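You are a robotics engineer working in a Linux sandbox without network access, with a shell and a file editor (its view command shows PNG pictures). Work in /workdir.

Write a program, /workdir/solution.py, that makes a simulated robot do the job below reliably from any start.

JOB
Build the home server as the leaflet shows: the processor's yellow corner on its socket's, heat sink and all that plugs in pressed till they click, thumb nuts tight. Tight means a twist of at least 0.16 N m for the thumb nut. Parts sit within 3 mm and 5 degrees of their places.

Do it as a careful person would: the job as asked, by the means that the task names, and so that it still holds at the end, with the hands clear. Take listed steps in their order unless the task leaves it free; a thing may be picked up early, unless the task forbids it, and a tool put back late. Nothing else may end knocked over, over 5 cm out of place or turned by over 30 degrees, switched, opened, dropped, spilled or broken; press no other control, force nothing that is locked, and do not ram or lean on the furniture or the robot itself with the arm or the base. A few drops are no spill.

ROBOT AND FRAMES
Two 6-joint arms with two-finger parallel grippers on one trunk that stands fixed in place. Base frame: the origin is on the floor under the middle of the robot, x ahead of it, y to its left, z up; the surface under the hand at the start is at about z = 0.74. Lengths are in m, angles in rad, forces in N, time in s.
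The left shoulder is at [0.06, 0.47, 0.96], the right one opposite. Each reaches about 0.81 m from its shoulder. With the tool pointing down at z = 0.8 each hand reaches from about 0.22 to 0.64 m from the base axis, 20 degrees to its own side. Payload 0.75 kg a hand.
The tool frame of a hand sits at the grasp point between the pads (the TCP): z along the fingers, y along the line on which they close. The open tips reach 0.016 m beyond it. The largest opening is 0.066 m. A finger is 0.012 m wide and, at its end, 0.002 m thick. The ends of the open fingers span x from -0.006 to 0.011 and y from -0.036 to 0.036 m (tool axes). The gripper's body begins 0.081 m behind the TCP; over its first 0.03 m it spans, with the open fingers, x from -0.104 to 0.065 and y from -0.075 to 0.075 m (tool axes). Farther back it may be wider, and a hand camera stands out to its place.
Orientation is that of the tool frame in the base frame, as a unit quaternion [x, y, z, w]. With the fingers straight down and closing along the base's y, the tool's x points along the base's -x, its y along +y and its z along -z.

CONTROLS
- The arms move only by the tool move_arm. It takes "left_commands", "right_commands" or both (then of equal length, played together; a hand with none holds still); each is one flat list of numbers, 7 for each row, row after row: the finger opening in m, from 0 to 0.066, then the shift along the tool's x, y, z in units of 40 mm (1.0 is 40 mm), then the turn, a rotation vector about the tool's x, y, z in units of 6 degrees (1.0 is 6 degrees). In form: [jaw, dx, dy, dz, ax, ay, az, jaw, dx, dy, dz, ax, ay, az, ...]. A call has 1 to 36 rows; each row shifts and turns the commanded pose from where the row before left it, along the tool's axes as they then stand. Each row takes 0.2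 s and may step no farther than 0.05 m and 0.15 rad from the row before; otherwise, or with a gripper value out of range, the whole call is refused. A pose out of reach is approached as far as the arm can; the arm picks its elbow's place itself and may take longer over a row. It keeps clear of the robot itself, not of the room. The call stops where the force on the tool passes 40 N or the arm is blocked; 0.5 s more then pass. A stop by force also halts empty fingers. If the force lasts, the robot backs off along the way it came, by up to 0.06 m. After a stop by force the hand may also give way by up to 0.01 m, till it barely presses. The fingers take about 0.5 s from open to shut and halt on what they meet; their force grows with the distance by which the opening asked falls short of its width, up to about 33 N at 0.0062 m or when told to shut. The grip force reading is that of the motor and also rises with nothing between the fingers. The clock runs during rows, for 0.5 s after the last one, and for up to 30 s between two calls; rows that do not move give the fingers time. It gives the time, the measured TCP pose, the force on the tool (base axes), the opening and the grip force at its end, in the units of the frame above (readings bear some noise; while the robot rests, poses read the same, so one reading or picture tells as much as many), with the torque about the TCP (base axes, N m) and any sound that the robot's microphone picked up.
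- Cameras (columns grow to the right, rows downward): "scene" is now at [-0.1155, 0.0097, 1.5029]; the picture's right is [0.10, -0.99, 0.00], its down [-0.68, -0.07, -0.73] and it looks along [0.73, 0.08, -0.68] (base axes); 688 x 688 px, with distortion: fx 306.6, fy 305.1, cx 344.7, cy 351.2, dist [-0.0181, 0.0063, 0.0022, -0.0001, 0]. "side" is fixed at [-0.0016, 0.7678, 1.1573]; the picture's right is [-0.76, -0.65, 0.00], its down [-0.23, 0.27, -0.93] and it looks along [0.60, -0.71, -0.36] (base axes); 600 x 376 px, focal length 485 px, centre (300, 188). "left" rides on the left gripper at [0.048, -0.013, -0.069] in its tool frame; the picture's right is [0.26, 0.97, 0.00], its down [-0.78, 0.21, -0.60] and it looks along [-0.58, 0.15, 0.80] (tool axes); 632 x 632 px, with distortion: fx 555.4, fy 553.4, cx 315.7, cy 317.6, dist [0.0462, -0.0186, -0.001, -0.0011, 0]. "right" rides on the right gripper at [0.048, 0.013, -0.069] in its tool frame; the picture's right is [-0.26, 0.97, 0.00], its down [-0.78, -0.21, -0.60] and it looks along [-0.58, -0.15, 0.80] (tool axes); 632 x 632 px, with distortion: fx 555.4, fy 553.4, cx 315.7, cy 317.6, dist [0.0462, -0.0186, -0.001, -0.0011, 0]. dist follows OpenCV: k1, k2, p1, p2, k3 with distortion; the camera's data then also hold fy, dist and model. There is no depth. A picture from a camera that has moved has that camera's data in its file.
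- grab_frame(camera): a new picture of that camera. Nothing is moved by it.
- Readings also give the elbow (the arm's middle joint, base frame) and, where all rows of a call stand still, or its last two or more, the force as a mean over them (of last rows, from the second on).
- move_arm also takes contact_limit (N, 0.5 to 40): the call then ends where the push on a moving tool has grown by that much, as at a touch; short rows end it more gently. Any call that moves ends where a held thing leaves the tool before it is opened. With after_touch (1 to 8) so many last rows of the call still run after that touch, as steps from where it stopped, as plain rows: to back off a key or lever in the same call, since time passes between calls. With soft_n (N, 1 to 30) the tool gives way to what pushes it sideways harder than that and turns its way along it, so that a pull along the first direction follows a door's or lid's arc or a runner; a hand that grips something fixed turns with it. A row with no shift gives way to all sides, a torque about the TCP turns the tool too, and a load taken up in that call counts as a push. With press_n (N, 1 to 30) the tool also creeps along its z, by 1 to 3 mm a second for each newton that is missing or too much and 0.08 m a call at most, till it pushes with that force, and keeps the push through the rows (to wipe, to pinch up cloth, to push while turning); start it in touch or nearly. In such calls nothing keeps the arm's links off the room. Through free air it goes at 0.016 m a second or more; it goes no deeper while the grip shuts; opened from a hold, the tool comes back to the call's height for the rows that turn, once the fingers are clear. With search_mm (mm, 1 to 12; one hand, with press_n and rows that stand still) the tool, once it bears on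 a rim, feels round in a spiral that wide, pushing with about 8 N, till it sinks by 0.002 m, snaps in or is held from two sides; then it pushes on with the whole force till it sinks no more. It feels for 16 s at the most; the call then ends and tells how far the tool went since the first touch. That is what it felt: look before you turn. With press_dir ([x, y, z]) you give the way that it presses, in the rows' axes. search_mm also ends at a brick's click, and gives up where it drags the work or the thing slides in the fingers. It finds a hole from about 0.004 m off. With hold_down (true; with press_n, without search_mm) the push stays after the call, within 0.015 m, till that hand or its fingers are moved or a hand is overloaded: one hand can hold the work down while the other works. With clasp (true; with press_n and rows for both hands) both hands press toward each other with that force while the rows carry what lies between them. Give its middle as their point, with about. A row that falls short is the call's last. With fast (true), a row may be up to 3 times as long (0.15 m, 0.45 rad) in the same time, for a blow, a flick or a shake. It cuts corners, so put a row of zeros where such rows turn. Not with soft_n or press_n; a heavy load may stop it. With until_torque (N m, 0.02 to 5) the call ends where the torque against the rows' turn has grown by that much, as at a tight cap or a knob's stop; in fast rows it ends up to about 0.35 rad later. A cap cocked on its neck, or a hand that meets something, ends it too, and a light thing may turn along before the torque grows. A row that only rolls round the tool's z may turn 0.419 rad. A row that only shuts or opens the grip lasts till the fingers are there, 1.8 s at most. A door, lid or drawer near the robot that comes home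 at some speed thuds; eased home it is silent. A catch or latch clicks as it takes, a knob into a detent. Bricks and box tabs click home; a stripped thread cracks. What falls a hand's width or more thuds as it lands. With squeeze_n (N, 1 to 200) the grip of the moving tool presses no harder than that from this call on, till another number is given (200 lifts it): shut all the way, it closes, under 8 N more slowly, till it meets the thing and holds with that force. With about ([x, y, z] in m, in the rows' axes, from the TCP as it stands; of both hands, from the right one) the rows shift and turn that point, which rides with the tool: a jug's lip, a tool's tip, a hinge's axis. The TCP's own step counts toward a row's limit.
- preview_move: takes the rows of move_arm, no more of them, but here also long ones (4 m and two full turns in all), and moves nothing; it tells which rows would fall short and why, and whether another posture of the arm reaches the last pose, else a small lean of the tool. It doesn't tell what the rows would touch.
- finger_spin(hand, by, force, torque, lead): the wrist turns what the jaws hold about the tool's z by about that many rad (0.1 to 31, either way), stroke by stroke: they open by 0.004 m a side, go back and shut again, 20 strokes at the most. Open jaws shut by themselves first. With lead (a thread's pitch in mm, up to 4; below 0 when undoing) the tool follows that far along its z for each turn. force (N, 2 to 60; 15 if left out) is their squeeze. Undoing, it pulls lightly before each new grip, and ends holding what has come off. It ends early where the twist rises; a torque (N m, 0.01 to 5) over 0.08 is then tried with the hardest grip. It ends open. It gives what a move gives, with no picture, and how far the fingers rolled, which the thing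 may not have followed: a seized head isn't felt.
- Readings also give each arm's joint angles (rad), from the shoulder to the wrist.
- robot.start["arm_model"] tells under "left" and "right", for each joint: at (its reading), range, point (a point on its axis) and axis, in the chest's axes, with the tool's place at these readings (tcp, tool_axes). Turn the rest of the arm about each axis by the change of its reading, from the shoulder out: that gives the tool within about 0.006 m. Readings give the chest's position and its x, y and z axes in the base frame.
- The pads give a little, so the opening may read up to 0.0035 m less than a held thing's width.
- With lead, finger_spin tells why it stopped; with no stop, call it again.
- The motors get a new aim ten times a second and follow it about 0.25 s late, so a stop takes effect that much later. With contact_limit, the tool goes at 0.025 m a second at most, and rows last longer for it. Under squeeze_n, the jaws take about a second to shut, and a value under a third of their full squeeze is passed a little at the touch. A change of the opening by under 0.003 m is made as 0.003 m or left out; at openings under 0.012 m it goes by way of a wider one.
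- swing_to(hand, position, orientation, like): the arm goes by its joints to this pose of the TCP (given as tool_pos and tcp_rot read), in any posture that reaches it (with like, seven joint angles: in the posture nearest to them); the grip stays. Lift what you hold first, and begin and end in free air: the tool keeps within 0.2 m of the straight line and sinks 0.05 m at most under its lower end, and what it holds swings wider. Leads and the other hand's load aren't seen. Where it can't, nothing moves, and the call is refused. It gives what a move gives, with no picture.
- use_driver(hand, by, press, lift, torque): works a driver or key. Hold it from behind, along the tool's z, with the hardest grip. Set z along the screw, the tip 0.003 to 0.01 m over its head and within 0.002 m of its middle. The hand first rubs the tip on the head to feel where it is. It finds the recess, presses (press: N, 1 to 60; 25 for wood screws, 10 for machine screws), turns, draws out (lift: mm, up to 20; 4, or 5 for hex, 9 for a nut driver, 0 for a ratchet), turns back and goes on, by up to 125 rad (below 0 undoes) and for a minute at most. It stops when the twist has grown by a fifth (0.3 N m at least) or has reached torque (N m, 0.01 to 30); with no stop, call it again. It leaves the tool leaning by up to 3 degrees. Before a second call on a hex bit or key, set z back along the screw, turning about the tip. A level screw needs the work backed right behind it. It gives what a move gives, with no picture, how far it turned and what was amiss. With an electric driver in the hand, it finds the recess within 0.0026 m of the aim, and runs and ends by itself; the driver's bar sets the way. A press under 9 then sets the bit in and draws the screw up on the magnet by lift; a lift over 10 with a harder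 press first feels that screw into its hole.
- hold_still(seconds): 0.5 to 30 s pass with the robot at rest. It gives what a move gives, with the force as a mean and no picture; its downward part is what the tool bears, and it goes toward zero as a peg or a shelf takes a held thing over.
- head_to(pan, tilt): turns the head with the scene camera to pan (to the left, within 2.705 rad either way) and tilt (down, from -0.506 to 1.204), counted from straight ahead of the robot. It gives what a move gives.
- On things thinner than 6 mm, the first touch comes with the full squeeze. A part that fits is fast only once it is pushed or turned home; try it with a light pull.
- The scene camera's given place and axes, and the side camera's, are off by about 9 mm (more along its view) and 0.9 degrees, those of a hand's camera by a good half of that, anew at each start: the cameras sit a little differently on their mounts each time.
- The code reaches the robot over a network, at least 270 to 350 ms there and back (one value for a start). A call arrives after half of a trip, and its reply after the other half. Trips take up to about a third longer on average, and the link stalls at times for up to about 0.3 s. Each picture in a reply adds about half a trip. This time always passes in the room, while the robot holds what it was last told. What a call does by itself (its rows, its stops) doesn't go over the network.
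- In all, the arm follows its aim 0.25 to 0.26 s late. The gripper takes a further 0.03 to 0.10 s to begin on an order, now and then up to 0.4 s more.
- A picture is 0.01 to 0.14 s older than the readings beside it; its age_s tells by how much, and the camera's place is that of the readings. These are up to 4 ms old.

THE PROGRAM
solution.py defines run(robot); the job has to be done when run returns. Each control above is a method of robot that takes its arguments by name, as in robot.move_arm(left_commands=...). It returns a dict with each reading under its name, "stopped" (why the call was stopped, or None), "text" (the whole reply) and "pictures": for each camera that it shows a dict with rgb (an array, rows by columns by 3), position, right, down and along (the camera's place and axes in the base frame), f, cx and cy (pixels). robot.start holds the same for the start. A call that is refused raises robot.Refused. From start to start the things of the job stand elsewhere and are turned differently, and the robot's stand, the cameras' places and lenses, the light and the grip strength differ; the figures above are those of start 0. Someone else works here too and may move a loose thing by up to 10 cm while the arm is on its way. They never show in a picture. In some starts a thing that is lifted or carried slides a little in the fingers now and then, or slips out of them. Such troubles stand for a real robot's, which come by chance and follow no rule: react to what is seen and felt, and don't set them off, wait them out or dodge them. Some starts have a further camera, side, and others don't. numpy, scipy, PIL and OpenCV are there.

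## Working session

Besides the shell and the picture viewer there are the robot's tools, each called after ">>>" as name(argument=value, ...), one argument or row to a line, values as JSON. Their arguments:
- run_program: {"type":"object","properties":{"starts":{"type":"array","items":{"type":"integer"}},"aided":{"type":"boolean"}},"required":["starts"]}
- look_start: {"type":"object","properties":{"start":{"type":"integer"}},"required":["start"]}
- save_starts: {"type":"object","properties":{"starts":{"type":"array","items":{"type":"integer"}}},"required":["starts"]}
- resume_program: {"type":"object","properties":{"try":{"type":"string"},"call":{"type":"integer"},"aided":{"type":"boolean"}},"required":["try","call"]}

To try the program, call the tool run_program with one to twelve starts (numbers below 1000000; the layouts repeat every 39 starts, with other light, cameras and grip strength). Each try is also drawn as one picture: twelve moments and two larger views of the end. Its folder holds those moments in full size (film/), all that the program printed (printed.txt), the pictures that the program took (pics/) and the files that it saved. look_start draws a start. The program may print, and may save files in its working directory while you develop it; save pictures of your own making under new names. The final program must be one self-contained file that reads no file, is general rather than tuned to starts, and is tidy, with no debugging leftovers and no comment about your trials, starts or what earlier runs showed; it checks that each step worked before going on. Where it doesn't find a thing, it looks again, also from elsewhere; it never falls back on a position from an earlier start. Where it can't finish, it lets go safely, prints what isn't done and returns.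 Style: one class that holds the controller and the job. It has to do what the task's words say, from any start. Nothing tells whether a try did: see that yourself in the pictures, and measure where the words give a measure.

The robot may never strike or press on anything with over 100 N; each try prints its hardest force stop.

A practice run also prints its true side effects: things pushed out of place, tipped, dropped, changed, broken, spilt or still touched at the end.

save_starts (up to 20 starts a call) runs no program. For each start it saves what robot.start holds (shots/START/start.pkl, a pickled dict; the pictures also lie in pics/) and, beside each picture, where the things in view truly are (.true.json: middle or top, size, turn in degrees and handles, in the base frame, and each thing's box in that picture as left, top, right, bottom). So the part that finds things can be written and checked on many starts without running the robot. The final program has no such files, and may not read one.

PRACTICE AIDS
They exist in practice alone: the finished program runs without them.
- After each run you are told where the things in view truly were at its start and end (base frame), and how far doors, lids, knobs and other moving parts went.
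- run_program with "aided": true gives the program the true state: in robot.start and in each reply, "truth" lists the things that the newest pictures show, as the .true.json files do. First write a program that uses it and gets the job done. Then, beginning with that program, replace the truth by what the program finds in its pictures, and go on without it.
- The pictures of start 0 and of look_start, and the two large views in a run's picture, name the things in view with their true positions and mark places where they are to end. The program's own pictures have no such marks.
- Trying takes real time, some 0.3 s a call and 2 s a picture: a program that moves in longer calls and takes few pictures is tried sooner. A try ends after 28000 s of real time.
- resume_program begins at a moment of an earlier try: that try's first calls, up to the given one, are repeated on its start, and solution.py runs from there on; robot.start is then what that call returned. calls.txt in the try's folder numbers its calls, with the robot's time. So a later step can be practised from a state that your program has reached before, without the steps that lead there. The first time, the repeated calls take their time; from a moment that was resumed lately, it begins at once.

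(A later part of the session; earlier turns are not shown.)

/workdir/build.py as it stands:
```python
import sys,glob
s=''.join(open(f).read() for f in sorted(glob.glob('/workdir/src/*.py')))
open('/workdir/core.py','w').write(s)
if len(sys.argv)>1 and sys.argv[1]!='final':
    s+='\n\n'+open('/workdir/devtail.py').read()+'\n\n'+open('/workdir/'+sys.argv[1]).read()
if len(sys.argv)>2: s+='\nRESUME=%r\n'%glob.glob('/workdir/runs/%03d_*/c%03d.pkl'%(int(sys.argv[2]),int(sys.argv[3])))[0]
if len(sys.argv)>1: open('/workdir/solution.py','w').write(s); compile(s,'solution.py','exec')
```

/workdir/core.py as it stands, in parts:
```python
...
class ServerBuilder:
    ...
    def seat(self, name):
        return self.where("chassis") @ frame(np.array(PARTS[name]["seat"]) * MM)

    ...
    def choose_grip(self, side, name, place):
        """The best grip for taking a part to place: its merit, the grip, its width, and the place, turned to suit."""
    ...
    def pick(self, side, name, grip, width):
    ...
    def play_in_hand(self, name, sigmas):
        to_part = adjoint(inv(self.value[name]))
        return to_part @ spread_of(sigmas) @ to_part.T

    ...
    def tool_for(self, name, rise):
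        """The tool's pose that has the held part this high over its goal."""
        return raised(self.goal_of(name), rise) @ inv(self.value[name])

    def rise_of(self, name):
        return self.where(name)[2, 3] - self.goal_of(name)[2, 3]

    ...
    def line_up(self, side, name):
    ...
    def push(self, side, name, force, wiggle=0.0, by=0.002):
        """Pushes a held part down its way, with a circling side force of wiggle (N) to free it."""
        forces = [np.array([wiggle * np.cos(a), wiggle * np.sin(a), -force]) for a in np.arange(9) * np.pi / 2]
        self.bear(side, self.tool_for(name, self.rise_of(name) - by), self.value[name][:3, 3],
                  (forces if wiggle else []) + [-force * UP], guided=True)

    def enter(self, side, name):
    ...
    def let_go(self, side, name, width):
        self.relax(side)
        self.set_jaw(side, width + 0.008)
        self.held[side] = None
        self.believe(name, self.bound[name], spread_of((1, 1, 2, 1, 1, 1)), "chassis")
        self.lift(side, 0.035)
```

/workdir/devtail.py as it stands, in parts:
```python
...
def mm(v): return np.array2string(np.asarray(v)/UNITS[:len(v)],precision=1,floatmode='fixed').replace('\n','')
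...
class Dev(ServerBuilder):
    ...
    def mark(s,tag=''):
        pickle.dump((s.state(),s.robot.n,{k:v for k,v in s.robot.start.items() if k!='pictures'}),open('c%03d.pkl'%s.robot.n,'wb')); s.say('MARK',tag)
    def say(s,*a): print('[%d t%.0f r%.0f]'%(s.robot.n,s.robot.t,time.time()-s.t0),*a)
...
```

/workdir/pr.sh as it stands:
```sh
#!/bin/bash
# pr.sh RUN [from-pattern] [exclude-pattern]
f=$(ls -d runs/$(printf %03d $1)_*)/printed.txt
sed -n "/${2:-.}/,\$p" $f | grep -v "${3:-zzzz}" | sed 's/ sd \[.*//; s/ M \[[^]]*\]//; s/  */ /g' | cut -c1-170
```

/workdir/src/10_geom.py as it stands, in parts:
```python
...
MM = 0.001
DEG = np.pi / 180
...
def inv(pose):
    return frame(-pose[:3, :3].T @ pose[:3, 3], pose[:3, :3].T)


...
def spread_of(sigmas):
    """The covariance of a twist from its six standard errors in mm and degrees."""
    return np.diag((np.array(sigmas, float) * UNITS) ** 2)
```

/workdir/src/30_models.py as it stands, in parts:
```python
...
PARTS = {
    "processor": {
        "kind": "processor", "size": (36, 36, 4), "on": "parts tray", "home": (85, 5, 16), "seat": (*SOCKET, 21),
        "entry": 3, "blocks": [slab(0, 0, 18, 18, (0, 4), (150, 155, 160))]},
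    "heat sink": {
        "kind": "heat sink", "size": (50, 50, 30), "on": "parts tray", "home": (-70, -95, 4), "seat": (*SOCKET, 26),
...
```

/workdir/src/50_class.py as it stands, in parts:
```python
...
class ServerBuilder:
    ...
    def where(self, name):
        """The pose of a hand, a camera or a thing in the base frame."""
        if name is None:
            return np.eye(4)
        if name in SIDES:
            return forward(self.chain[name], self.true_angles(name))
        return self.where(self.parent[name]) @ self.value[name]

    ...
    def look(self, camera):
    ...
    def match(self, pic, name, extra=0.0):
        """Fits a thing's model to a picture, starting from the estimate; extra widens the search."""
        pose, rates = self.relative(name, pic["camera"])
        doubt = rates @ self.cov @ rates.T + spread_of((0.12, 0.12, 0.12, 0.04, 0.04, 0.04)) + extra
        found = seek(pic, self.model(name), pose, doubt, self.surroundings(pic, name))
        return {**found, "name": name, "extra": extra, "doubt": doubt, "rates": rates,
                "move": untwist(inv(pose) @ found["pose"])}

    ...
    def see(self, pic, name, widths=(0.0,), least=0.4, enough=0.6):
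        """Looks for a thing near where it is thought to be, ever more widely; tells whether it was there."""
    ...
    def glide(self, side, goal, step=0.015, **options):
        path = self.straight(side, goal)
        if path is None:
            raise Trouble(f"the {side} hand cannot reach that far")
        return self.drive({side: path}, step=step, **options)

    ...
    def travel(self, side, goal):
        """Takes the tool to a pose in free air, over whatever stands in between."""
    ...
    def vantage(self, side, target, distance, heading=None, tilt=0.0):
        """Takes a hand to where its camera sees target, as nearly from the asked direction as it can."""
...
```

View /workdir/v/a.png

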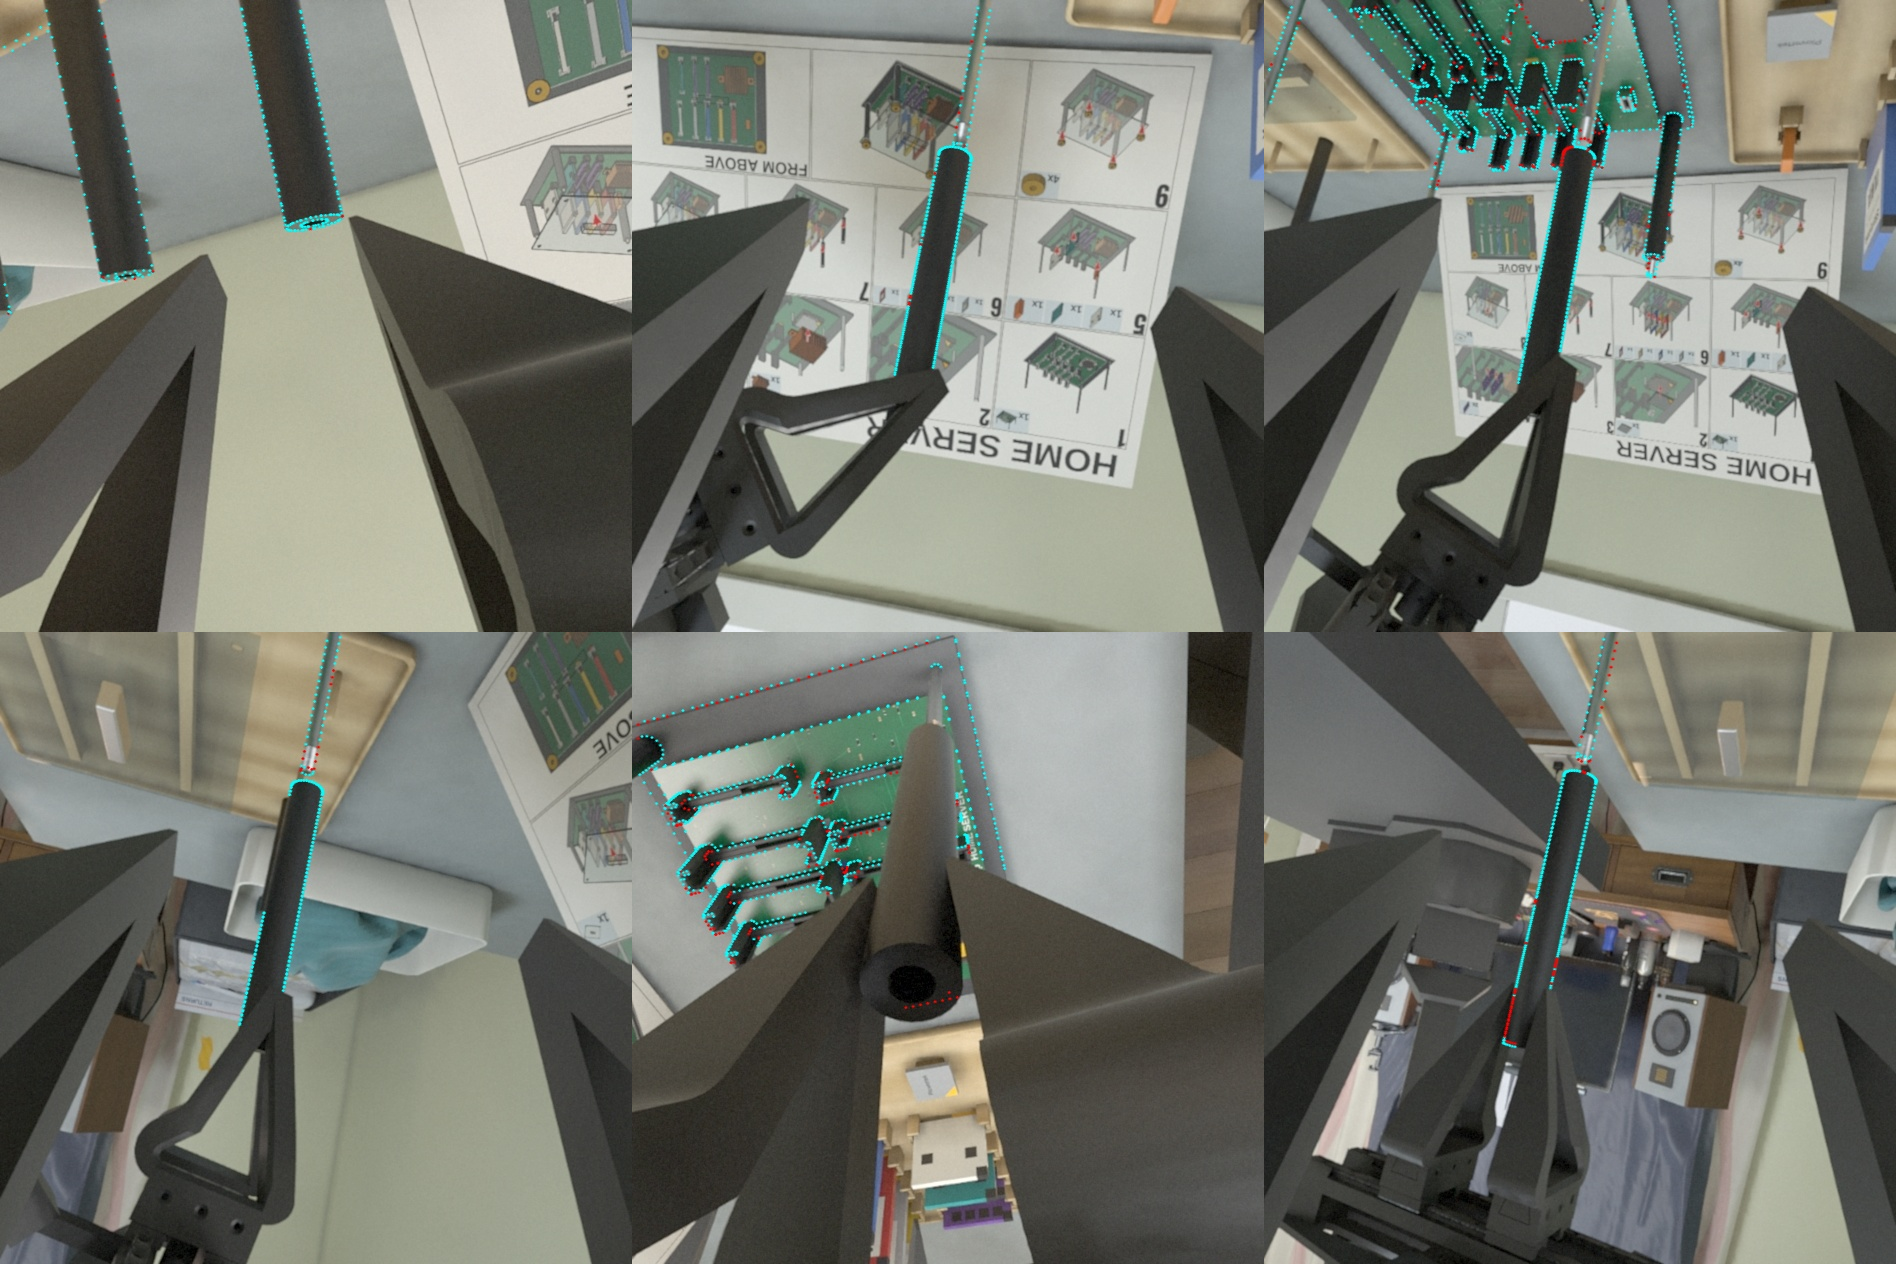

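```bash
cd /workdir; cat > e6.py <<'E'
def experiment(d):
    side='right'; name='clear cover'
    m,grip,w,place=d.choose_grip(side,name,d.seat(name)); d.say('==',name,'merit %.2f'%m,'grip',mm(grip[:3,3]),'tilt %.0f'%(np.arccos(-grip[2,2])/DEG))
    d.bound[name]=inv(d.where('chassis'))@place
    d.vantage(side,d.where(name)[:3,3],0.33,0,0); p=d.look(side); d.see(p,'cover tray'); d.see(p,name,[spread_of((3,3,0,0,0,2))])
    d.pick(side,name,grip,w); d.st(side,'picked')
    d.travel(side,d.tool_for(name,PARTS[name]['entry']*MM+0.014))
    print(d.vantage('left',d.where(name)[:3,3],0.36,-60*DEG,20*DEG)); d.mark('over')
    for k in range(3):
        d.line_up(side,name); d.st(side,'lined',name); d.tr(name)
        if d.enter(side,name): break
        d.say('NOT IN'); d.glide(side,d.tool_for(name,PARTS[name]['entry']*MM+0.012))
    else: return
    p=d.look('left'); d.see(p,'chassis'); d.match(p,name,d.play_in_hand(name,(1,.3,1,.3,1,.3)))
    d.push(side,name,3,by=d.rise_of(name)); d.push(side,name,6)
    d.let_go(side,name,w); d.st(side,'left',name)
    p=d.look('left'); d.see(p,'chassis'); d.match(p,name)
    d.tr(name)
    d.fitted.add(name)
    d.mark('done')
E
python3 build.py e6.py 18 160
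```

```text
(no output)
```

>>> resume_program(
  try="018_start35",
  call=160,
  aided=true,
)

```text
start 35: the program ran to its end; ended at 395 s after 26 calls; force stops 0; side effects: none; picture: runs/019_start35/film.png
truly, at the start (base frame, m): server chassis middle [0.404, -0.019, 0.81], turned -89.0 degrees; processor middle [0.4, 0.17, 0.758], turned -90.0 degrees; spacer tube middle [0.505, -0.212, 0.803], turned -90.0 degrees; spacer tube middle [0.505, -0.272, 0.803], turned -90.0 degrees; spacer tube middle [0.505, -0.332, 0.803], turned -90.0 degrees; spacer tube middle [0.506, -0.392, 0.803], turned -90.0 degrees; clear cover middle [0.357, -0.302, 0.771], turned -90.0 degrees; heat sink middle [0.3, 0.325, 0.759], turned -90.0 degrees; memory module middle [0.4, 0.35, 0.762], turned -90.0 degrees; memory module middle [0.4, 0.31, 0.762], turned -90.0 degrees; boot stick middle [0.495, 0.17, 0.765], turned -90.0 degrees; network card middle [0.4, 0.27, 0.775], turned -90.0 degrees; controller card middle [0.4, 0.23, 0.777], turned -90.0 degrees; red drive middle [0.495, 0.27, 0.797], turned -90.0 degrees; yellow drive middle [0.495, 0.35, 0.797], turned -90.0 degrees; blue drive middle [0.495, 0.23, 0.797], turned -90.0 degrees
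truly, at the end (base frame, m): server chassis middle [0.404, -0.019, 0.81], turned -89.0 degrees; processor middle [0.4, 0.17, 0.758], turned -90.0 degrees; spacer tube middle [0.484, 0.084, 0.807], turned 1.0 degrees; spacer tube middle [0.488, -0.12, 0.807], turned -107.0 degrees; spacer tube middle [0.321, 0.081, 0.807], turned -76.0 degrees; spacer tube middle [0.324, -0.122, 0.807], turned -18.0 degrees; clear cover middle [0.405, -0.019, 0.879], turned -89.0 degrees; heat sink middle [0.3, 0.325, 0.759], turned -90.0 degrees; memory module middle [0.4, 0.35, 0.762], turned -90.0 degrees; memory module middle [0.4, 0.31, 0.762], turned -90.0 degrees; boot stick middle [0.495, 0.17, 0.765], turned -90.0 degrees; network card middle [0.4, 0.27, 0.775], turned -90.0 degrees; controller card middle [0.4, 0.23, 0.777], turned -90.0 degrees; red drive middle [0.495, 0.27, 0.797], turned -90.0 degrees; yellow drive middle [0.495, 0.35, 0.797], turned -90.0 degrees; blue drive middle [0.495, 0.23, 0.797], turned -90.0 degrees
1 0.1 0.1 0.0]
[172 t371 r18]  pic 49 left  chassis share 0.45 count 298 move [ 0.6  0.4  0.0  0.0 -0.1  0.0] sd [0.1 0.1 0.2 0.1 0.0 0.0]
[172 t371 r18]  pic 49 left  clear cover share 0.44 count 136 move [-1.6 -0.5 -0.1 -0.0 -0.0  0.6] sd [0.2 0.2 0.3 0.2 0.2 0.1]
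[172 t371 r18]  pic 49 left  clear cover share 0.54 count 169 move [-2.0  0.3 -3.4  0.3  2.5  1.0] sd [0.2 0.2 0.3 0.2 0.2 0.1]
[174 t376 r20]  settle 2 [ 2.3 -0.0  5.7 -1.7 -0.4 -0.9] -> [-0.5 -0.8  0.6 -0.3 -0.0  0.1]
[175 t376 r21]  pic 50 right chassis share 0.38 count 249 move [-0.0  0.0 -0.4  0.0 -0.1 -0.0] sd [0.1 0.1 0.1 0.1 0.1 0.0]
[176 t376 r22]  pic 51 left  chassis share 0.44 count 296 move [ 0.3  0.2  0.2 -0.0 -0.0  0.0] sd [0.1 0.1 0.2 0.1 0.0 0.0]
[176 t376 r23]  pic 51 left  clear cover share 0.57 count 178 move [-0.1 -0.0 -0.1  0.0  0.1  0.1] sd [0.2 0.2 0.3 0.2 0.2 0.1]
[176 t376 r23]  pic 51 left  clear cover share 0.58 count 179 move [ 0.0  0.1 -0.2  0.2 -0.0  0.1] sd [0.2 0.2 0.3 0.2 0.2 0.1]
[176 t376 r23]  settle 0 [ 0.3 -0.1 -1.1 -0.2 -0.2  0.1] -> [ 0.3 -0.1 -1.1 -0.2 -0.2  0.1]
[176 t376 r23] lined F [-15.  -18.2  -4.5] gap 13.4 [-0.1 -0.4 19.1 -0.2  0.2 -0.1]
   truth clear cover [0.405, -0.019, 0.896] -89.0 1 in chassis [  0.0   1.0 156.0]
[177 t379 r24]  bear [0. 0. 0.] F [-6.2 -7.7  0.5] M [0.22, 0.2, -0.1] [-3.3  1.8 16.0  0.1  0.6  0.1]
[178 t381 r25]  bear [-0. -0. -4.] F [ -9.6 -12.3  -0.5] M [0.47, -0.17, -0.14] [-3.0  1.7 15.9 -0.0  0.4  0.1]
[179 t385 r28]  bear [ 2.  0. -4.] F [ -9.  -12.4  -4.3] M [0.13, -0.1, 0.03] [ 0.1 -0.1  8.5 -0.8 -0.9  0.3]
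[180 t385 r29]  pic 52 left  chassis share 0.45 count 296 move [ 0.1 -0.1 -0.1 -0.0  0.0 -0.0] sd [0.1 0.1 0.2 0.1 0.0 0.0]
[180 t385 r29]  pic 52 left  clear cover share 0.57 count 168 move [ 0.6 -0.5 -0.4 -0.0  0.9 -0.1] sd [0.2 0.2 0.3 0.2 0.2 0.1]
[181 t388 r30]  bear [-0. -0. -3.] F [13.9 18.1  1.6] M [-0.24, 0.2, 0.02] [-0.4 -0.2  2.1  0.2  0.2  0.2]
[182 t389 r31]  bear [-0. -0. -6.] F [11.  13.3  1.7] M [0.13, 0.23, 0.32] [-0.5 -0.4  2.2  0.4  0.3  0.2]
[185 t394 r33] left F [-1.1 -1.  -5.4] gap 20.5 [-0.0  0.0  0.0  0.0 -0.0 -0.0]
[186 t394 r34]  pic 53 left  chassis share 0.46 count 317 move [-0.1 -0.1 -0.2 -0.0  0.0 -0.0] sd [0.1 0.1 0.2 0.1 0.0 0.0]
[186 t394 r35]  pic 53 left  clear cover share 0.62 count 251 move [ 0.0 -0.4  1.1  0.3 -0.1 -0.0] sd [0.2 0.2 0.3 0.2 0.2 0.1]
   truth clear cover [0.405, -0.019, 0.879] -89.0 0 in chassis [  0.0   1.0 139.0]
[186 t394 r35] MARK done
[186 t394 r35] end
```

```bash
cd /workdir; ./pr.sh 19 . 'settle 0\|settle 1' | head -100
```

```text
[160 t0 r0] == clear cover merit 1.66 grip [-2.2 0.0 24.2] tilt 6
[162 t347 r3] pic 46 right cover tray share 0.86 count 80 move [ 1.1 0.7 -0.1 0.0 -0.1 -0.1]
[162 t347 r3] pic 46 right clear cover share 0.76 count 319 move [ 0.0 -0.0 -0.1 0.2 -0.0 -0.0]
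[164 t352 r6] pic 47 right cover tray share 0.78 count 18 move [ 0.2 -1.1 -0.0 0.0 -0.0 -0.0]
[164 t352 r6] pic 47 right clear cover share 0.69 count 134 move [ 0.2 -0.1 -0.3 -0.1 0.1 -0.2]
[168 t360 r9] picked F [ 3.4 2.7 -8.7] gap 13.4 
True
[170 t371 r15] MARK over
[171 t371 r16] pic 48 right chassis share 0.39 count 239 move [-0.0 -0.1 -0.5 0.0 -0.1 0.0]
[172 t371 r18] pic 49 left chassis share 0.45 count 298 move [ 0.6 0.4 0.0 0.0 -0.1 0.0]
[172 t371 r18] pic 49 left clear cover share 0.44 count 136 move [-1.6 -0.5 -0.1 -0.0 -0.0 0.6]
[172 t371 r18] pic 49 left clear cover share 0.54 count 169 move [-2.0 0.3 -3.4 0.3 2.5 1.0]
[174 t376 r20] settle 2 [ 2.3 -0.0 5.7 -1.7 -0.4 -0.9] -> [-0.5 -0.8 0.6 -0.3 -0.0 0.1]
[175 t376 r21] pic 50 right chassis share 0.38 count 249 move [-0.0 0.0 -0.4 0.0 -0.1 -0.0]
[176 t376 r22] pic 51 left chassis share 0.44 count 296 move [ 0.3 0.2 0.2 -0.0 -0.0 0.0]
[176 t376 r23] pic 51 left clear cover share 0.57 count 178 move [-0.1 -0.0 -0.1 0.0 0.1 0.1]
[176 t376 r23] pic 51 left clear cover share 0.58 count 179 move [ 0.0 0.1 -0.2 0.2 -0.0 0.1]
[176 t376 r23] lined F [-15. -18.2 -4.5] gap 13.4 [-0.1 -0.4 19.1 -0.2 0.2 -0.1]
 truth clear cover [0.405, -0.019, 0.896] -89.0 1 in chassis [ 0.0 1.0 156.0]
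[177 t379 r24] bear [0. 0. 0.] F [-6.2 -7.7 0.5] [-3.3 1.8 16.0 0.1 0.6 0.1]
[178 t381 r25] bear [-0. -0. -4.] F [ -9.6 -12.3 -0.5] [-3.0 1.7 15.9 -0.0 0.4 0.1]
[179 t385 r28] bear [ 2. 0. -4.] F [ -9. -12.4 -4.3] [ 0.1 -0.1 8.5 -0.8 -0.9 0.3]
[180 t385 r29] pic 52 left chassis share 0.45 count 296 move [ 0.1 -0.1 -0.1 -0.0 0.0 -0.0]
[180 t385 r29] pic 52 left clear cover share 0.57 count 168 move [ 0.6 -0.5 -0.4 -0.0 0.9 -0.1]
[181 t388 r30] bear [-0. -0. -3.] F [13.9 18.1 1.6] [-0.4 -0.2 2.1 0.2 0.2 0.2]
[182 t389 r31] bear [-0. -0. -6.] F [11. 13.3 1.7] [-0.5 -0.4 2.2 0.4 0.3 0.2]
[185 t394 r33] left F [-1.1 -1. -5.4] gap 20.5 [-0.0 0.0 0.0 0.0 -0.0 -0.0]
[186 t394 r34] pic 53 left chassis share 0.46 count 317 move [-0.1 -0.1 -0.2 -0.0 0.0 -0.0]
[186 t394 r35] pic 53 left clear cover share 0.62 count 251 move [ 0.0 -0.4 1.1 0.3 -0.1 -0.0]
 truth clear cover [0.405, -0.019, 0.879] -89.0 0 in chassis [ 0.0 1.0 139.0]
[186 t394 r35] MARK done
[186 t394 r35] end
```

```bash
cd /workdir && ls && wc -l src/*.py && cat src/10_geom.py src/20_arm.py
```

```text
Ts4.pkl
__pycache__
a10.py
a11.py
a12.py
a7.pkl
a7.py
a8.pkl
a8.py
a9.py
build.py
cal35.pkl
ch.pkl
core.py
dev.py
devtail.py
e1.py
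e2.py
e3.py
e4.py
e5.py
e6.py
ed.py
g1.py
g2.py
g3.py
k1.py
k2.py
k3.py
lg.py
m1.py
m2.py
m3.py
m4.py
m5.py
old
pics
pr.sh
runs
shots
solution.py
src
start0
t1.py
t2.py
tools.py
tr.pkl
v
  103 src/10_geom.py
   73 src/20_arm.py
  213 src/30_models.py
  275 src/40_vision.py
  418 src/50_class.py
  129 src/60_parts.py
 1211 total
"""Builds the home server: finds the parts by matching edge models to the pictures, and fits them one by one."""
import itertools

import cv2
import numpy as np
from scipy.spatial.transform import Rotation

MM = 0.001
DEG = np.pi / 180
UNITS = np.array([MM] * 3 + [DEG] * 3)
UP = np.array([0.0, 0.0, 1.0])
DOWN = np.diag([-1.0, 1.0, -1.0])
TABLE_Z = 0.74
SIDES = ("left", "right")


# ---------------------------------------------------------------- poses

def spin(vector):
    return cv2.Rodrigues(np.asarray(vector, float))[0]


def rot(axis, angle):
    return spin(np.eye(3)["xyz".index(axis)] * angle)


def rotvec(matrix):
    return Rotation.from_matrix(matrix).as_rotvec()


def frame(place=(0, 0, 0), axes=None):
    pose = np.eye(4)
    pose[:3, 3] = place
    if axes is not None:
        pose[:3, :3] = axes
    return pose


def twist(six):
    return frame(six[:3], spin(six[3:]))


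def untwist(pose):
    return np.r_[pose[:3, 3], rotvec(pose[:3, :3])]


def inv(pose):
    return frame(-pose[:3, :3].T @ pose[:3, 3], pose[:3, :3].T)


def adjoint(pose):
    """Takes a small twist from the frame that pose describes to the frame that pose is given in."""
    axes = pose[:3, :3]
    return np.block([[axes, np.cross(pose[:3, 3], axes.T).T], [np.zeros((3, 3)), axes]])


def carry(pose, points):
    return np.asarray(points, float) @ pose[:3, :3].T + pose[:3, 3]


def shifted(pose, by):
    return frame(pose[:3, 3] + by, pose[:3, :3])


def raised(pose, by):
    return shifted(pose, UP * by)


def apart(goal, pose):
    """The shift and turn (base axes) that lead from pose to goal."""
    return np.r_[goal[:3, 3] - pose[:3, 3], rotvec(goal[:3, :3] @ pose[:3, :3].T)]


def between(start, end, share):
    step = apart(end, start) * share
    return frame(start[:3, 3] + step[:3], spin(step[3:]) @ start[:3, :3])


def yaw_of(pose):
    return np.arctan2(pose[1, 0], pose[0, 0])


def lying(x, y, yaw, z=TABLE_Z):
    return frame((x, y, z), rot("z", yaw))


def wrap(angle, period=2 * np.pi):
    return (angle + period / 2) % period - period / 2


def norm(vector):
    return float(np.linalg.norm(vector))


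def other(side):
    return SIDES[1 - SIDES.index(side)]


def spread_of(sigmas):
    """The covariance of a twist from its six standard errors in mm and degrees."""
    return np.diag((np.array(sigmas, float) * UNITS) ** 2)


# ---------------------------------------------------------------- the arms' geometry

JOINTS = [0, 1, 3, 4, 5, 6]
STRAIGHTEST_ELBOW = 0.48
FLATTEST_WRIST = 0.3


def links_of(chain, angles):
    """The pose of the link after each joint, counted from where it is at the angles "at"."""
    link, links = np.eye(4), []
    for point, axis, angle in zip(chain["point"], chain["axis"], angles - chain["at"]):
        turn = spin(axis * angle)
        link = link @ frame(point - turn @ point, turn)
        links.append(link)
    return links


def chain_of(model, chest):
    """An arm's six axes and its tool in the base frame, with the wrist's three joints at zero."""
    axes = np.array(model["axis"])[JOINTS]
    chain = {"at": np.array(model["at"])[JOINTS], "point": np.array(model["point"])[JOINTS] + chest,
             "axis": axes / np.linalg.norm(axes, axis=1)[:, None]}
    tool = frame(np.array(model["tcp"]) + chest, Rotation.from_matrix(np.array(model["tool_axes"]).T).as_matrix())
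    at = np.r_[chain["at"][:3], 0, 0, 0]
    links = links_of(chain, at)
    limits = np.array(model["range"])[JOINTS] + [0.07, -0.07]
    limits[2, 0], limits[3], limits[4, 0] = STRAIGHTEST_ELBOW, (-2.0, 2.0), FLATTEST_WRIST
    return {"at": at, "limits": limits, "tool": links[-1] @ tool,
            "point": np.array([carry(link, point) for link, point in zip(links, chain["point"])]),
            "axis": np.array([link[:3, :3] @ axis for link, axis in zip(links, chain["axis"])])}


def forward(chain, angles):
    return links_of(chain, angles)[-1] @ chain["tool"]


def jacobian(chain, angles):
    """The tool's shift and turn (base axes) with each joint."""
    links = np.array(links_of(chain, angles))
    axes = np.einsum("jab,jb->ja", links[:, :3, :3], chain["axis"])
    points = np.einsum("jab,jb->ja", links[:, :3, :3], chain["point"]) + links[:, :3, 3]
    return np.r_[np.cross(axes, (links[-1] @ chain["tool"])[:3, 3] - points).T, axes.T]


def inverse(chain, goal):
    """The joint angles (elbow up, wrist bent down) that put the tool at goal, or None if it is out of reach."""
    shoulder, elbow, wrist = chain["point"][[1, 2, 4]]
    ahead = np.cross(chain["axis"][1], UP)
    upper, lower = (complex(link @ ahead, link[2]) for link in (elbow - shoulder, wrist - elbow))
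    aim = carry(goal @ inv(chain["tool"]), wrist) - shoulder
    span = complex(np.hypot(aim[0], aim[1]), aim[2])
    bend = (abs(upper) ** 2 + abs(span) ** 2 - abs(lower) ** 2) / (2 * abs(upper) * abs(span))
    if abs(bend) >= 1:
        return None
    new_upper = span / abs(span) * abs(upper) * np.exp(1j * np.arccos(bend))
    swing = wrap(np.arctan2(aim[1], aim[0]) - np.arctan2(ahead[1], ahead[0]))
    lean, dip = np.angle(upper / new_upper), np.angle(lower / (span - new_upper))
    roll, pitch = chain["axis"][3], chain["axis"][4]
    basis = np.c_[roll, pitch, np.cross(roll, pitch)]
    forearm = rot("z", swing) @ spin(chain["axis"][1] * dip)
    rest = basis.T @ forearm.T @ goal[:3, :3] @ chain["tool"][:3, :3].T @ basis
    angles = chain["at"] + [swing * chain["axis"][0, 2], lean, dip - lean, np.arctan2(rest[1, 0], -rest[2, 0]),
                            np.arccos(np.clip(rest[0, 0], -1, 1)), np.arctan2(rest[0, 1], rest[0, 2])]
    inside = (angles > chain["limits"][:, 0]).all() and (angles < chain["limits"][:, 1]).all()
    return angles if inside else None


def ease_of(chain, angles):
    """From 0 for a posture at a joint's limit to 1 for one that is well inside them all."""
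    room = np.minimum(angles - chain["limits"][:, 0], chain["limits"][:, 1] - angles)
    return float(np.clip(room / [0.2, 0.2, 0.45, 0.8, 0.35, 0.2], 0, 1).min())
```

```bash
cd /workdir && cat src/30_models.py
```

```text
# ---------------------------------------------------------------- the things' shapes (mm; X right, Y away, Z up)

TABLE, WOOD, HOLDER = (135, 150, 155), (190, 165, 115), (170, 145, 100)
BLACK, GREY, GOLD, GLASS = (42, 44, 46), (75, 75, 80), (190, 150, 50), (140, 135, 108)
COPPER, SHINY = (195, 120, 60), (np.nan,) * 3
SIGNS = (-1, 1)
POSTS = [(-102, 82), (102, 82), (-102, -82), (102, -82)]
SOCKET = (-52, -40)


def block(x, y, z, colour, trust=1.0, is_round=False):
    return {"low": np.array([min(x), min(y), min(z)], float), "high": np.array([max(x), max(y), max(z)], float),
            "colour": colour, "trust": trust, "round": is_round, "shade": 0.62}


def slab(x, y, half_x, half_y, z, colour, trust=1.0):
    return block((x - half_x, x + half_x), (y - half_y, y + half_y), z, colour, trust)


def rod(x, y, radius, z, colour, trust=1.0):
    return block((x - radius, x + radius), (y - radius, y + radius), z, colour, trust, True)


def moved(blocks, by):
    return [{**b, "low": b["low"] + by, "high": b["high"] + by} for b in blocks]


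def guides(x, y, half_x, half_y, depth, wall, z, colour, trust=1.0):
    """The two U-shaped guides that take a card's ends."""
    blocks = []
    for end in SIGNS:
        outer = y + end * half_y
        blocks.append(block((x - half_x, x + half_x), (outer, outer - end * wall), z, colour, trust))
        blocks += [block((x + s * half_x, x + s * (half_x - wall)), (outer, outer - end * depth), z, colour, trust)
                   for s in SIGNS]
    return blocks


def card(thick, long, tall, tongue, colour, tray, slot, mouth):
    half = long / 2
    blocks = [slab(0, 0, thick / 2, half, (5.8, tall), colour), block((-0.9, 0.9), tongue, (0, 5.8), GOLD, 0.4),
              block((-thick / 2 - 0.1, thick / 2 + 0.1), (-half - 0.1, 8.5 - half), (tall - 8.5, tall + 0.1), GREY)]
    return {"kind": "card", "blocks": blocks, "size": (thick, long, tall), "on": "parts tray",
            "home": (*tray, 5), "seat": (*slot, 16.5), "mouth": mouth, "entry": mouth - 21.5}


def tube(number):
    return {"kind": "tube", "size": (14, 14, 118), "on": "cover tray", "home": (-90 + 60 * number, 108, 4),
            "blocks": [rod(0, 0, 7.1, (0, 118), (60, 60, 62)), rod(0, 0, 3.4, (117, 118.05), (10, 10, 10))],
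            "seat": (*POSTS[number], 8), "entry": 132}


def nut(number):
    return {"kind": "nut", "size": (24, 24, 14), "on": "parts tray",
            "home": (25 + 60 * (number % 2), -60 - 55 * (number // 2), 4),
            "blocks": [rod(0, 0, 12.1, (0, 13.8), (170, 135, 35)), rod(0, 0, 3, (13, 13.85), (50, 38, 8))],
            "seat": (*POSTS[number], 130), "entry": 10}


PARTS = {
    "processor": {
        "kind": "processor", "size": (36, 36, 4), "on": "parts tray", "home": (85, 5, 16), "seat": (*SOCKET, 21),
        "entry": 3, "blocks": [slab(0, 0, 18, 18, (0, 4), (150, 155, 160))]},
    "heat sink": {
        "kind": "heat sink", "size": (50, 50, 30), "on": "parts tray", "home": (-70, -95, 4), "seat": (*SOCKET, 26),
        "entry": 11,
        "blocks": [slab(0, 0, 25, 25, (0, 5), (60, 36, 18)), slab(0, 0, 38, 7, (0, 4), COPPER, 2),
                   *(rod(s * 32, 0, 2.8, (3, 4.05), (70, 70, 45), 2) for s in SIGNS),
                   *({**slab(3.5 * k, 0, 0.5, 25, (5, 30), COPPER, 1 if abs(k) == 7 else 0.15), "shade": 0.3}
                     for k in range(-7, 8))]},
    "first memory module": card(5, 68, 35, (-29, 29), (110, 70, 150), (-95, 5), (8, -40), 32),
    "second memory module": card(5, 68, 35, (-29, 29), (110, 70, 150), (-55, 5), (35, -40), 32),
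    "controller card": card(5, 62, 65, (-26, -4), (205, 208, 200), (25, 5), (72, 41), 36),
    "network card": card(5, 62, 60, (-26, -4), (55, 140, 140), (-15, 5), (64, -40), 36),
    "boot stick": {
        "kind": "stick", "size": (8, 18, 41), "on": "parts tray", "home": (85, 100, 4.5), "seat": (-76, 41, 16.5),
        "entry": 7.5,
        "blocks": [slab(0, 0, 3.9, 8.9, (8, 41), (215, 120, 55)), slab(0, 0, 1.5, 4.3, (0, 8), SHINY, 0.4)]},
    "grey drive": card(7, 70, 105, (-29, 4), (165, 168, 172), (-55, 100), (39, 41), 52),
    "blue drive": card(7, 70, 105, (-29, 4), (70, 100, 185), (25, 100), (11, 41), 52),
    "yellow drive": card(7, 70, 105, (-29, 4), (215, 185, 55), (-95, 100), (-17, 41), 52),
    "red drive": card(7, 70, 105, (-29, 4), (190, 70, 70), (-15, 100), (-45, 41), 52),
    **{f"spacer tube {k + 1}": tube(k) for k in range(4)},
    "clear cover": {
        "kind": "cover", "size": (230, 190, 26), "on": "cover tray", "home": (0, -40, 18), "seat": (0, 0, 126),
        "entry": 14,
        "blocks": [slab(0, 0, 115, 95, (3.7, 4), GLASS), slab(0, 0, 34, 6.4, (4, 26), SHINY),
                   *(rod(x, y, 3.9, (3, 4.05), SHINY) for x, y in POSTS)]},
    **{f"thumb nut {k + 1}": nut(k) for k in range(4)},
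}
CARDS = [part for part in PARTS.values() if part["kind"] == "card"]


def chassis_blocks():
    x, y = SOCKET
    blocks = [slab(0, 0, 115, 95, (0, 8), GREY), slab(0, 0, 93, 83, (14, 16.1), (60, 135, 90)),
              slab(x, y, 21.5, 21.5, (16, 21), GREY), slab(-76, 41, 4.6, 7.6, (16, 24.2), SHINY, 0.5)]
    blocks += [rod(*post, 2.9, (8, 140), SHINY, 0.6) for post in POSTS]
    blocks += [rod(x + s * 32, y, 2, (16, 37), SHINY, 0.5) for s in SIGNS]
    for s, t in itertools.product(SIGNS, SIGNS):
        blocks += [block((x + s * 21.5, x + s * a), (y + t * 21.5, y + t * b), (21, 24), GREY)
                   for a, b in ((19.4, 11), (11, 19.4))]
    for part in CARDS:
        (thick, long, _), (x, y, _) = part["size"], part["seat"]
        blocks += guides(x, y, thick / 2 + 3.3, long / 2 + 3.35, 7, 2, (16, part["mouth"]), BLACK)
        blocks.append(slab(x, y, thick / 2 + 0.3, long / 2 + 1, (16, 22), BLACK))
    return blocks


def tray_blocks():
    return [slab(0, 0, 128, 148, (0, 4), WOOD, 0),
            *(slab(s * 128.25, 0, 1.75, 144, (0, 12), WOOD, 0.5) for s in SIGNS),
            *(slab(0, s * 148.25, 124, 1.75, (0, 12), WOOD, 0.5) for s in SIGNS)]


def holder_blocks():
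    blocks = [slab(85, 5, 14, 14, (4, 16), HOLDER, 0.2), slab(85, 100, 7, 11, (4, 12), HOLDER, 0.2)]
    for part in CARDS:
        (thick, long, _), (x, y, _) = part["size"], part["home"]
        blocks += guides(x, y, thick / 2 + 5, long / 2 + 5, 10, 4.6, (4, 23.7), HOLDER, 0.5)
    return blocks


SHAPES = {"chassis": chassis_blocks(), "parts tray": tray_blocks() + holder_blocks(),
          "cover tray": tray_blocks() + [slab(0, -40 + s * 50, 100, 5, (4, 18), WOOD, 0.3) for s in SIGNS],
          **{name: part["blocks"] for name, part in PARTS.items()}}

# A finger's sections, from the tip back: z, x from, x to, and how far its two faces lie outside the opening.
FINGER = np.array([(16, -0.2, 7.8, 0, 1.8), (-36, -26, 18.5, 4, 24), (-42, -28, 24, 4.5, 25),
                   (-47, -29, 27, 5, 25), (-52, -29, 28, 5.5, 25), (-57, -25, 24, 6, 25)])


def hand_blocks(side, gap):
    """The gripper, its two cameras and the wrist in the tool's frame, with the fingers gap (m) apart."""
    blocks = [block((-29, 23), (-75, 75), (-75, -96), GREY, 0), block((-35, 33), (-75, 75), (-96, -101), GREY, 0),
              slab(44, -16 if side == "left" else 16, 23, 17, (-70, -95), GREY, 0),
              block((-108, -30), (-22, 22), (-96, -136), GREY, 0), slab(-3, 0, 33, 30, (-101, -230), GREY, 0)]
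    for front, back in itertools.pairwise((16, 11, 5, -3, -12, -24, -40, -75)):
        low, high, _, thick = (np.interp(-max(back, -52), -FINGER[:, 0], column) for column in FINGER[:, 1:].T)
        blocks += [block((low, high), (s * gap / MM / 2, s * (gap / MM / 2 + thick)), (front, back), GREY, 0)
                   for s in SIGNS]
    return blocks


def bounds(blocks):
    return np.array([b["low"] for b in blocks]) * MM, np.array([b["high"] for b in blocks]) * MM


def skin(blocks, spacing=6.0):
    """Points on the blocks' sides and tops."""
    points = []
    for b in blocks:
        counts = np.maximum(np.ceil((b["high"] - b["low"]) / spacing).astype(int), 1) + 1
        share = np.stack(np.meshgrid(*(np.linspace(0, 1, n) for n in counts)), -1).reshape(-1, 3)
        share = share[(share[:, :2] % 1 == 0).any(1) | (share[:, 2] == 1)]
        if b["round"]:
            away = share[:, :2] - 0.5
            share[:, :2] = 0.5 + away * np.minimum(1, 0.5 / np.maximum(np.linalg.norm(away, axis=1), 1e-6))[:, None]
        points.append(b["low"] + share * (b["high"] - b["low"]))
    points = np.concatenate(points)
    return points[np.unique(np.round(points / 2), axis=0, return_index=True)[1]] * MM


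def room_around(boxes, pose, points, far=0.03):
    """How far (up to far) the points are from the boxes and the boxes' corners from the table; negative inside."""
    low, high = boxes
    lowest = pose[2, 3] + np.minimum(low * pose[2, :3], high * pose[2, :3]).sum(1).min()
    near = carry(inv(pose), points[points[:, 2] > lowest - far]).astype(np.float32)
    near = near[((near > low.min(0) - far) & (near < high.max(0) + far)).all(1)][:, None]
    if not len(near):
        return min(far, lowest - TABLE_Z)
    outside = np.maximum(low.astype(np.float32) - near, near - high.astype(np.float32))
    distance = np.sqrt((np.maximum(outside, 0) ** 2).sum(2)) + np.minimum(outside.max(2), 0)
    return min(far, lowest - TABLE_Z, float(distance.min()))


def grip_at(point, heading, tilt):
    """The tool's pose with the middle of its tips' ends at point (mm), leaning by tilt towards heading (degrees)."""
    axes = rot("z", heading * DEG) @ rot("y", -tilt * DEG) @ DOWN
    return frame((np.array(point, float) - axes @ (3, 0, 16)) * MM, axes)


def grips_of(name):
    """The ways to hold a part: the tool's pose in its frame, the width between the pads, and a cost."""
    kind, (across, long, tall) = PARTS[name]["kind"], PARTS[name]["size"]
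    grips = []
    if kind == "card":
        depth = 17 if tall < 40 else 22
        for heading, tilt, along in itertools.product((90, -90), range(0, 41, 8), (-12, -6, 0, 6, 12)):
            ahead = along + np.sign(heading) * depth / 2 * np.tan(tilt * DEG)
            grips.append((grip_at((0, ahead, tall - depth), heading, tilt), across, tilt / 60 + abs(along) / 50))
    elif kind == "tube":
        for tilt in range(0, 61, 6):
            ahead = 9 * np.sin(tilt * DEG) + 4 * (tilt > 0)
            grips.append((grip_at((ahead, 0, tall - 25 + tilt / 8), 0, tilt), across, tilt / 120))
    elif kind == "cover":
        grips = [(grip_at((8 * np.tan(tilt * DEG), 0, 8), 0, tilt), 12.8, tilt / 60) for tilt in range(0, 37, 6)]
    elif kind == "nut":
        grips = [(frame((0, 0, 0.0185), DOWN), across, 0)]
    else:
        low = {"processor": 0.0, "heat sink": 12, "stick": 24}[kind]
        for heading, tilt in itertools.product((0, 90, 180, 270), range(0, 25, 6)):
            width = across if heading % 180 else long
            grips.append((grip_at((0, 0, low + 4 * np.sin(tilt * DEG)), heading, tilt), width, tilt / 60))
    return [(pose, width * MM, cost) for pose, width, cost in grips]


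def turns_of(name):
    """The turns about its upright axis that leave a part the same."""
    count = {"tube": 24, "nut": 12, "cover": 2}.get(PARTS[name]["kind"], 1)
    return [frame(axes=rot("z", 2 * np.pi * k / count)) for k in range(count)]
```

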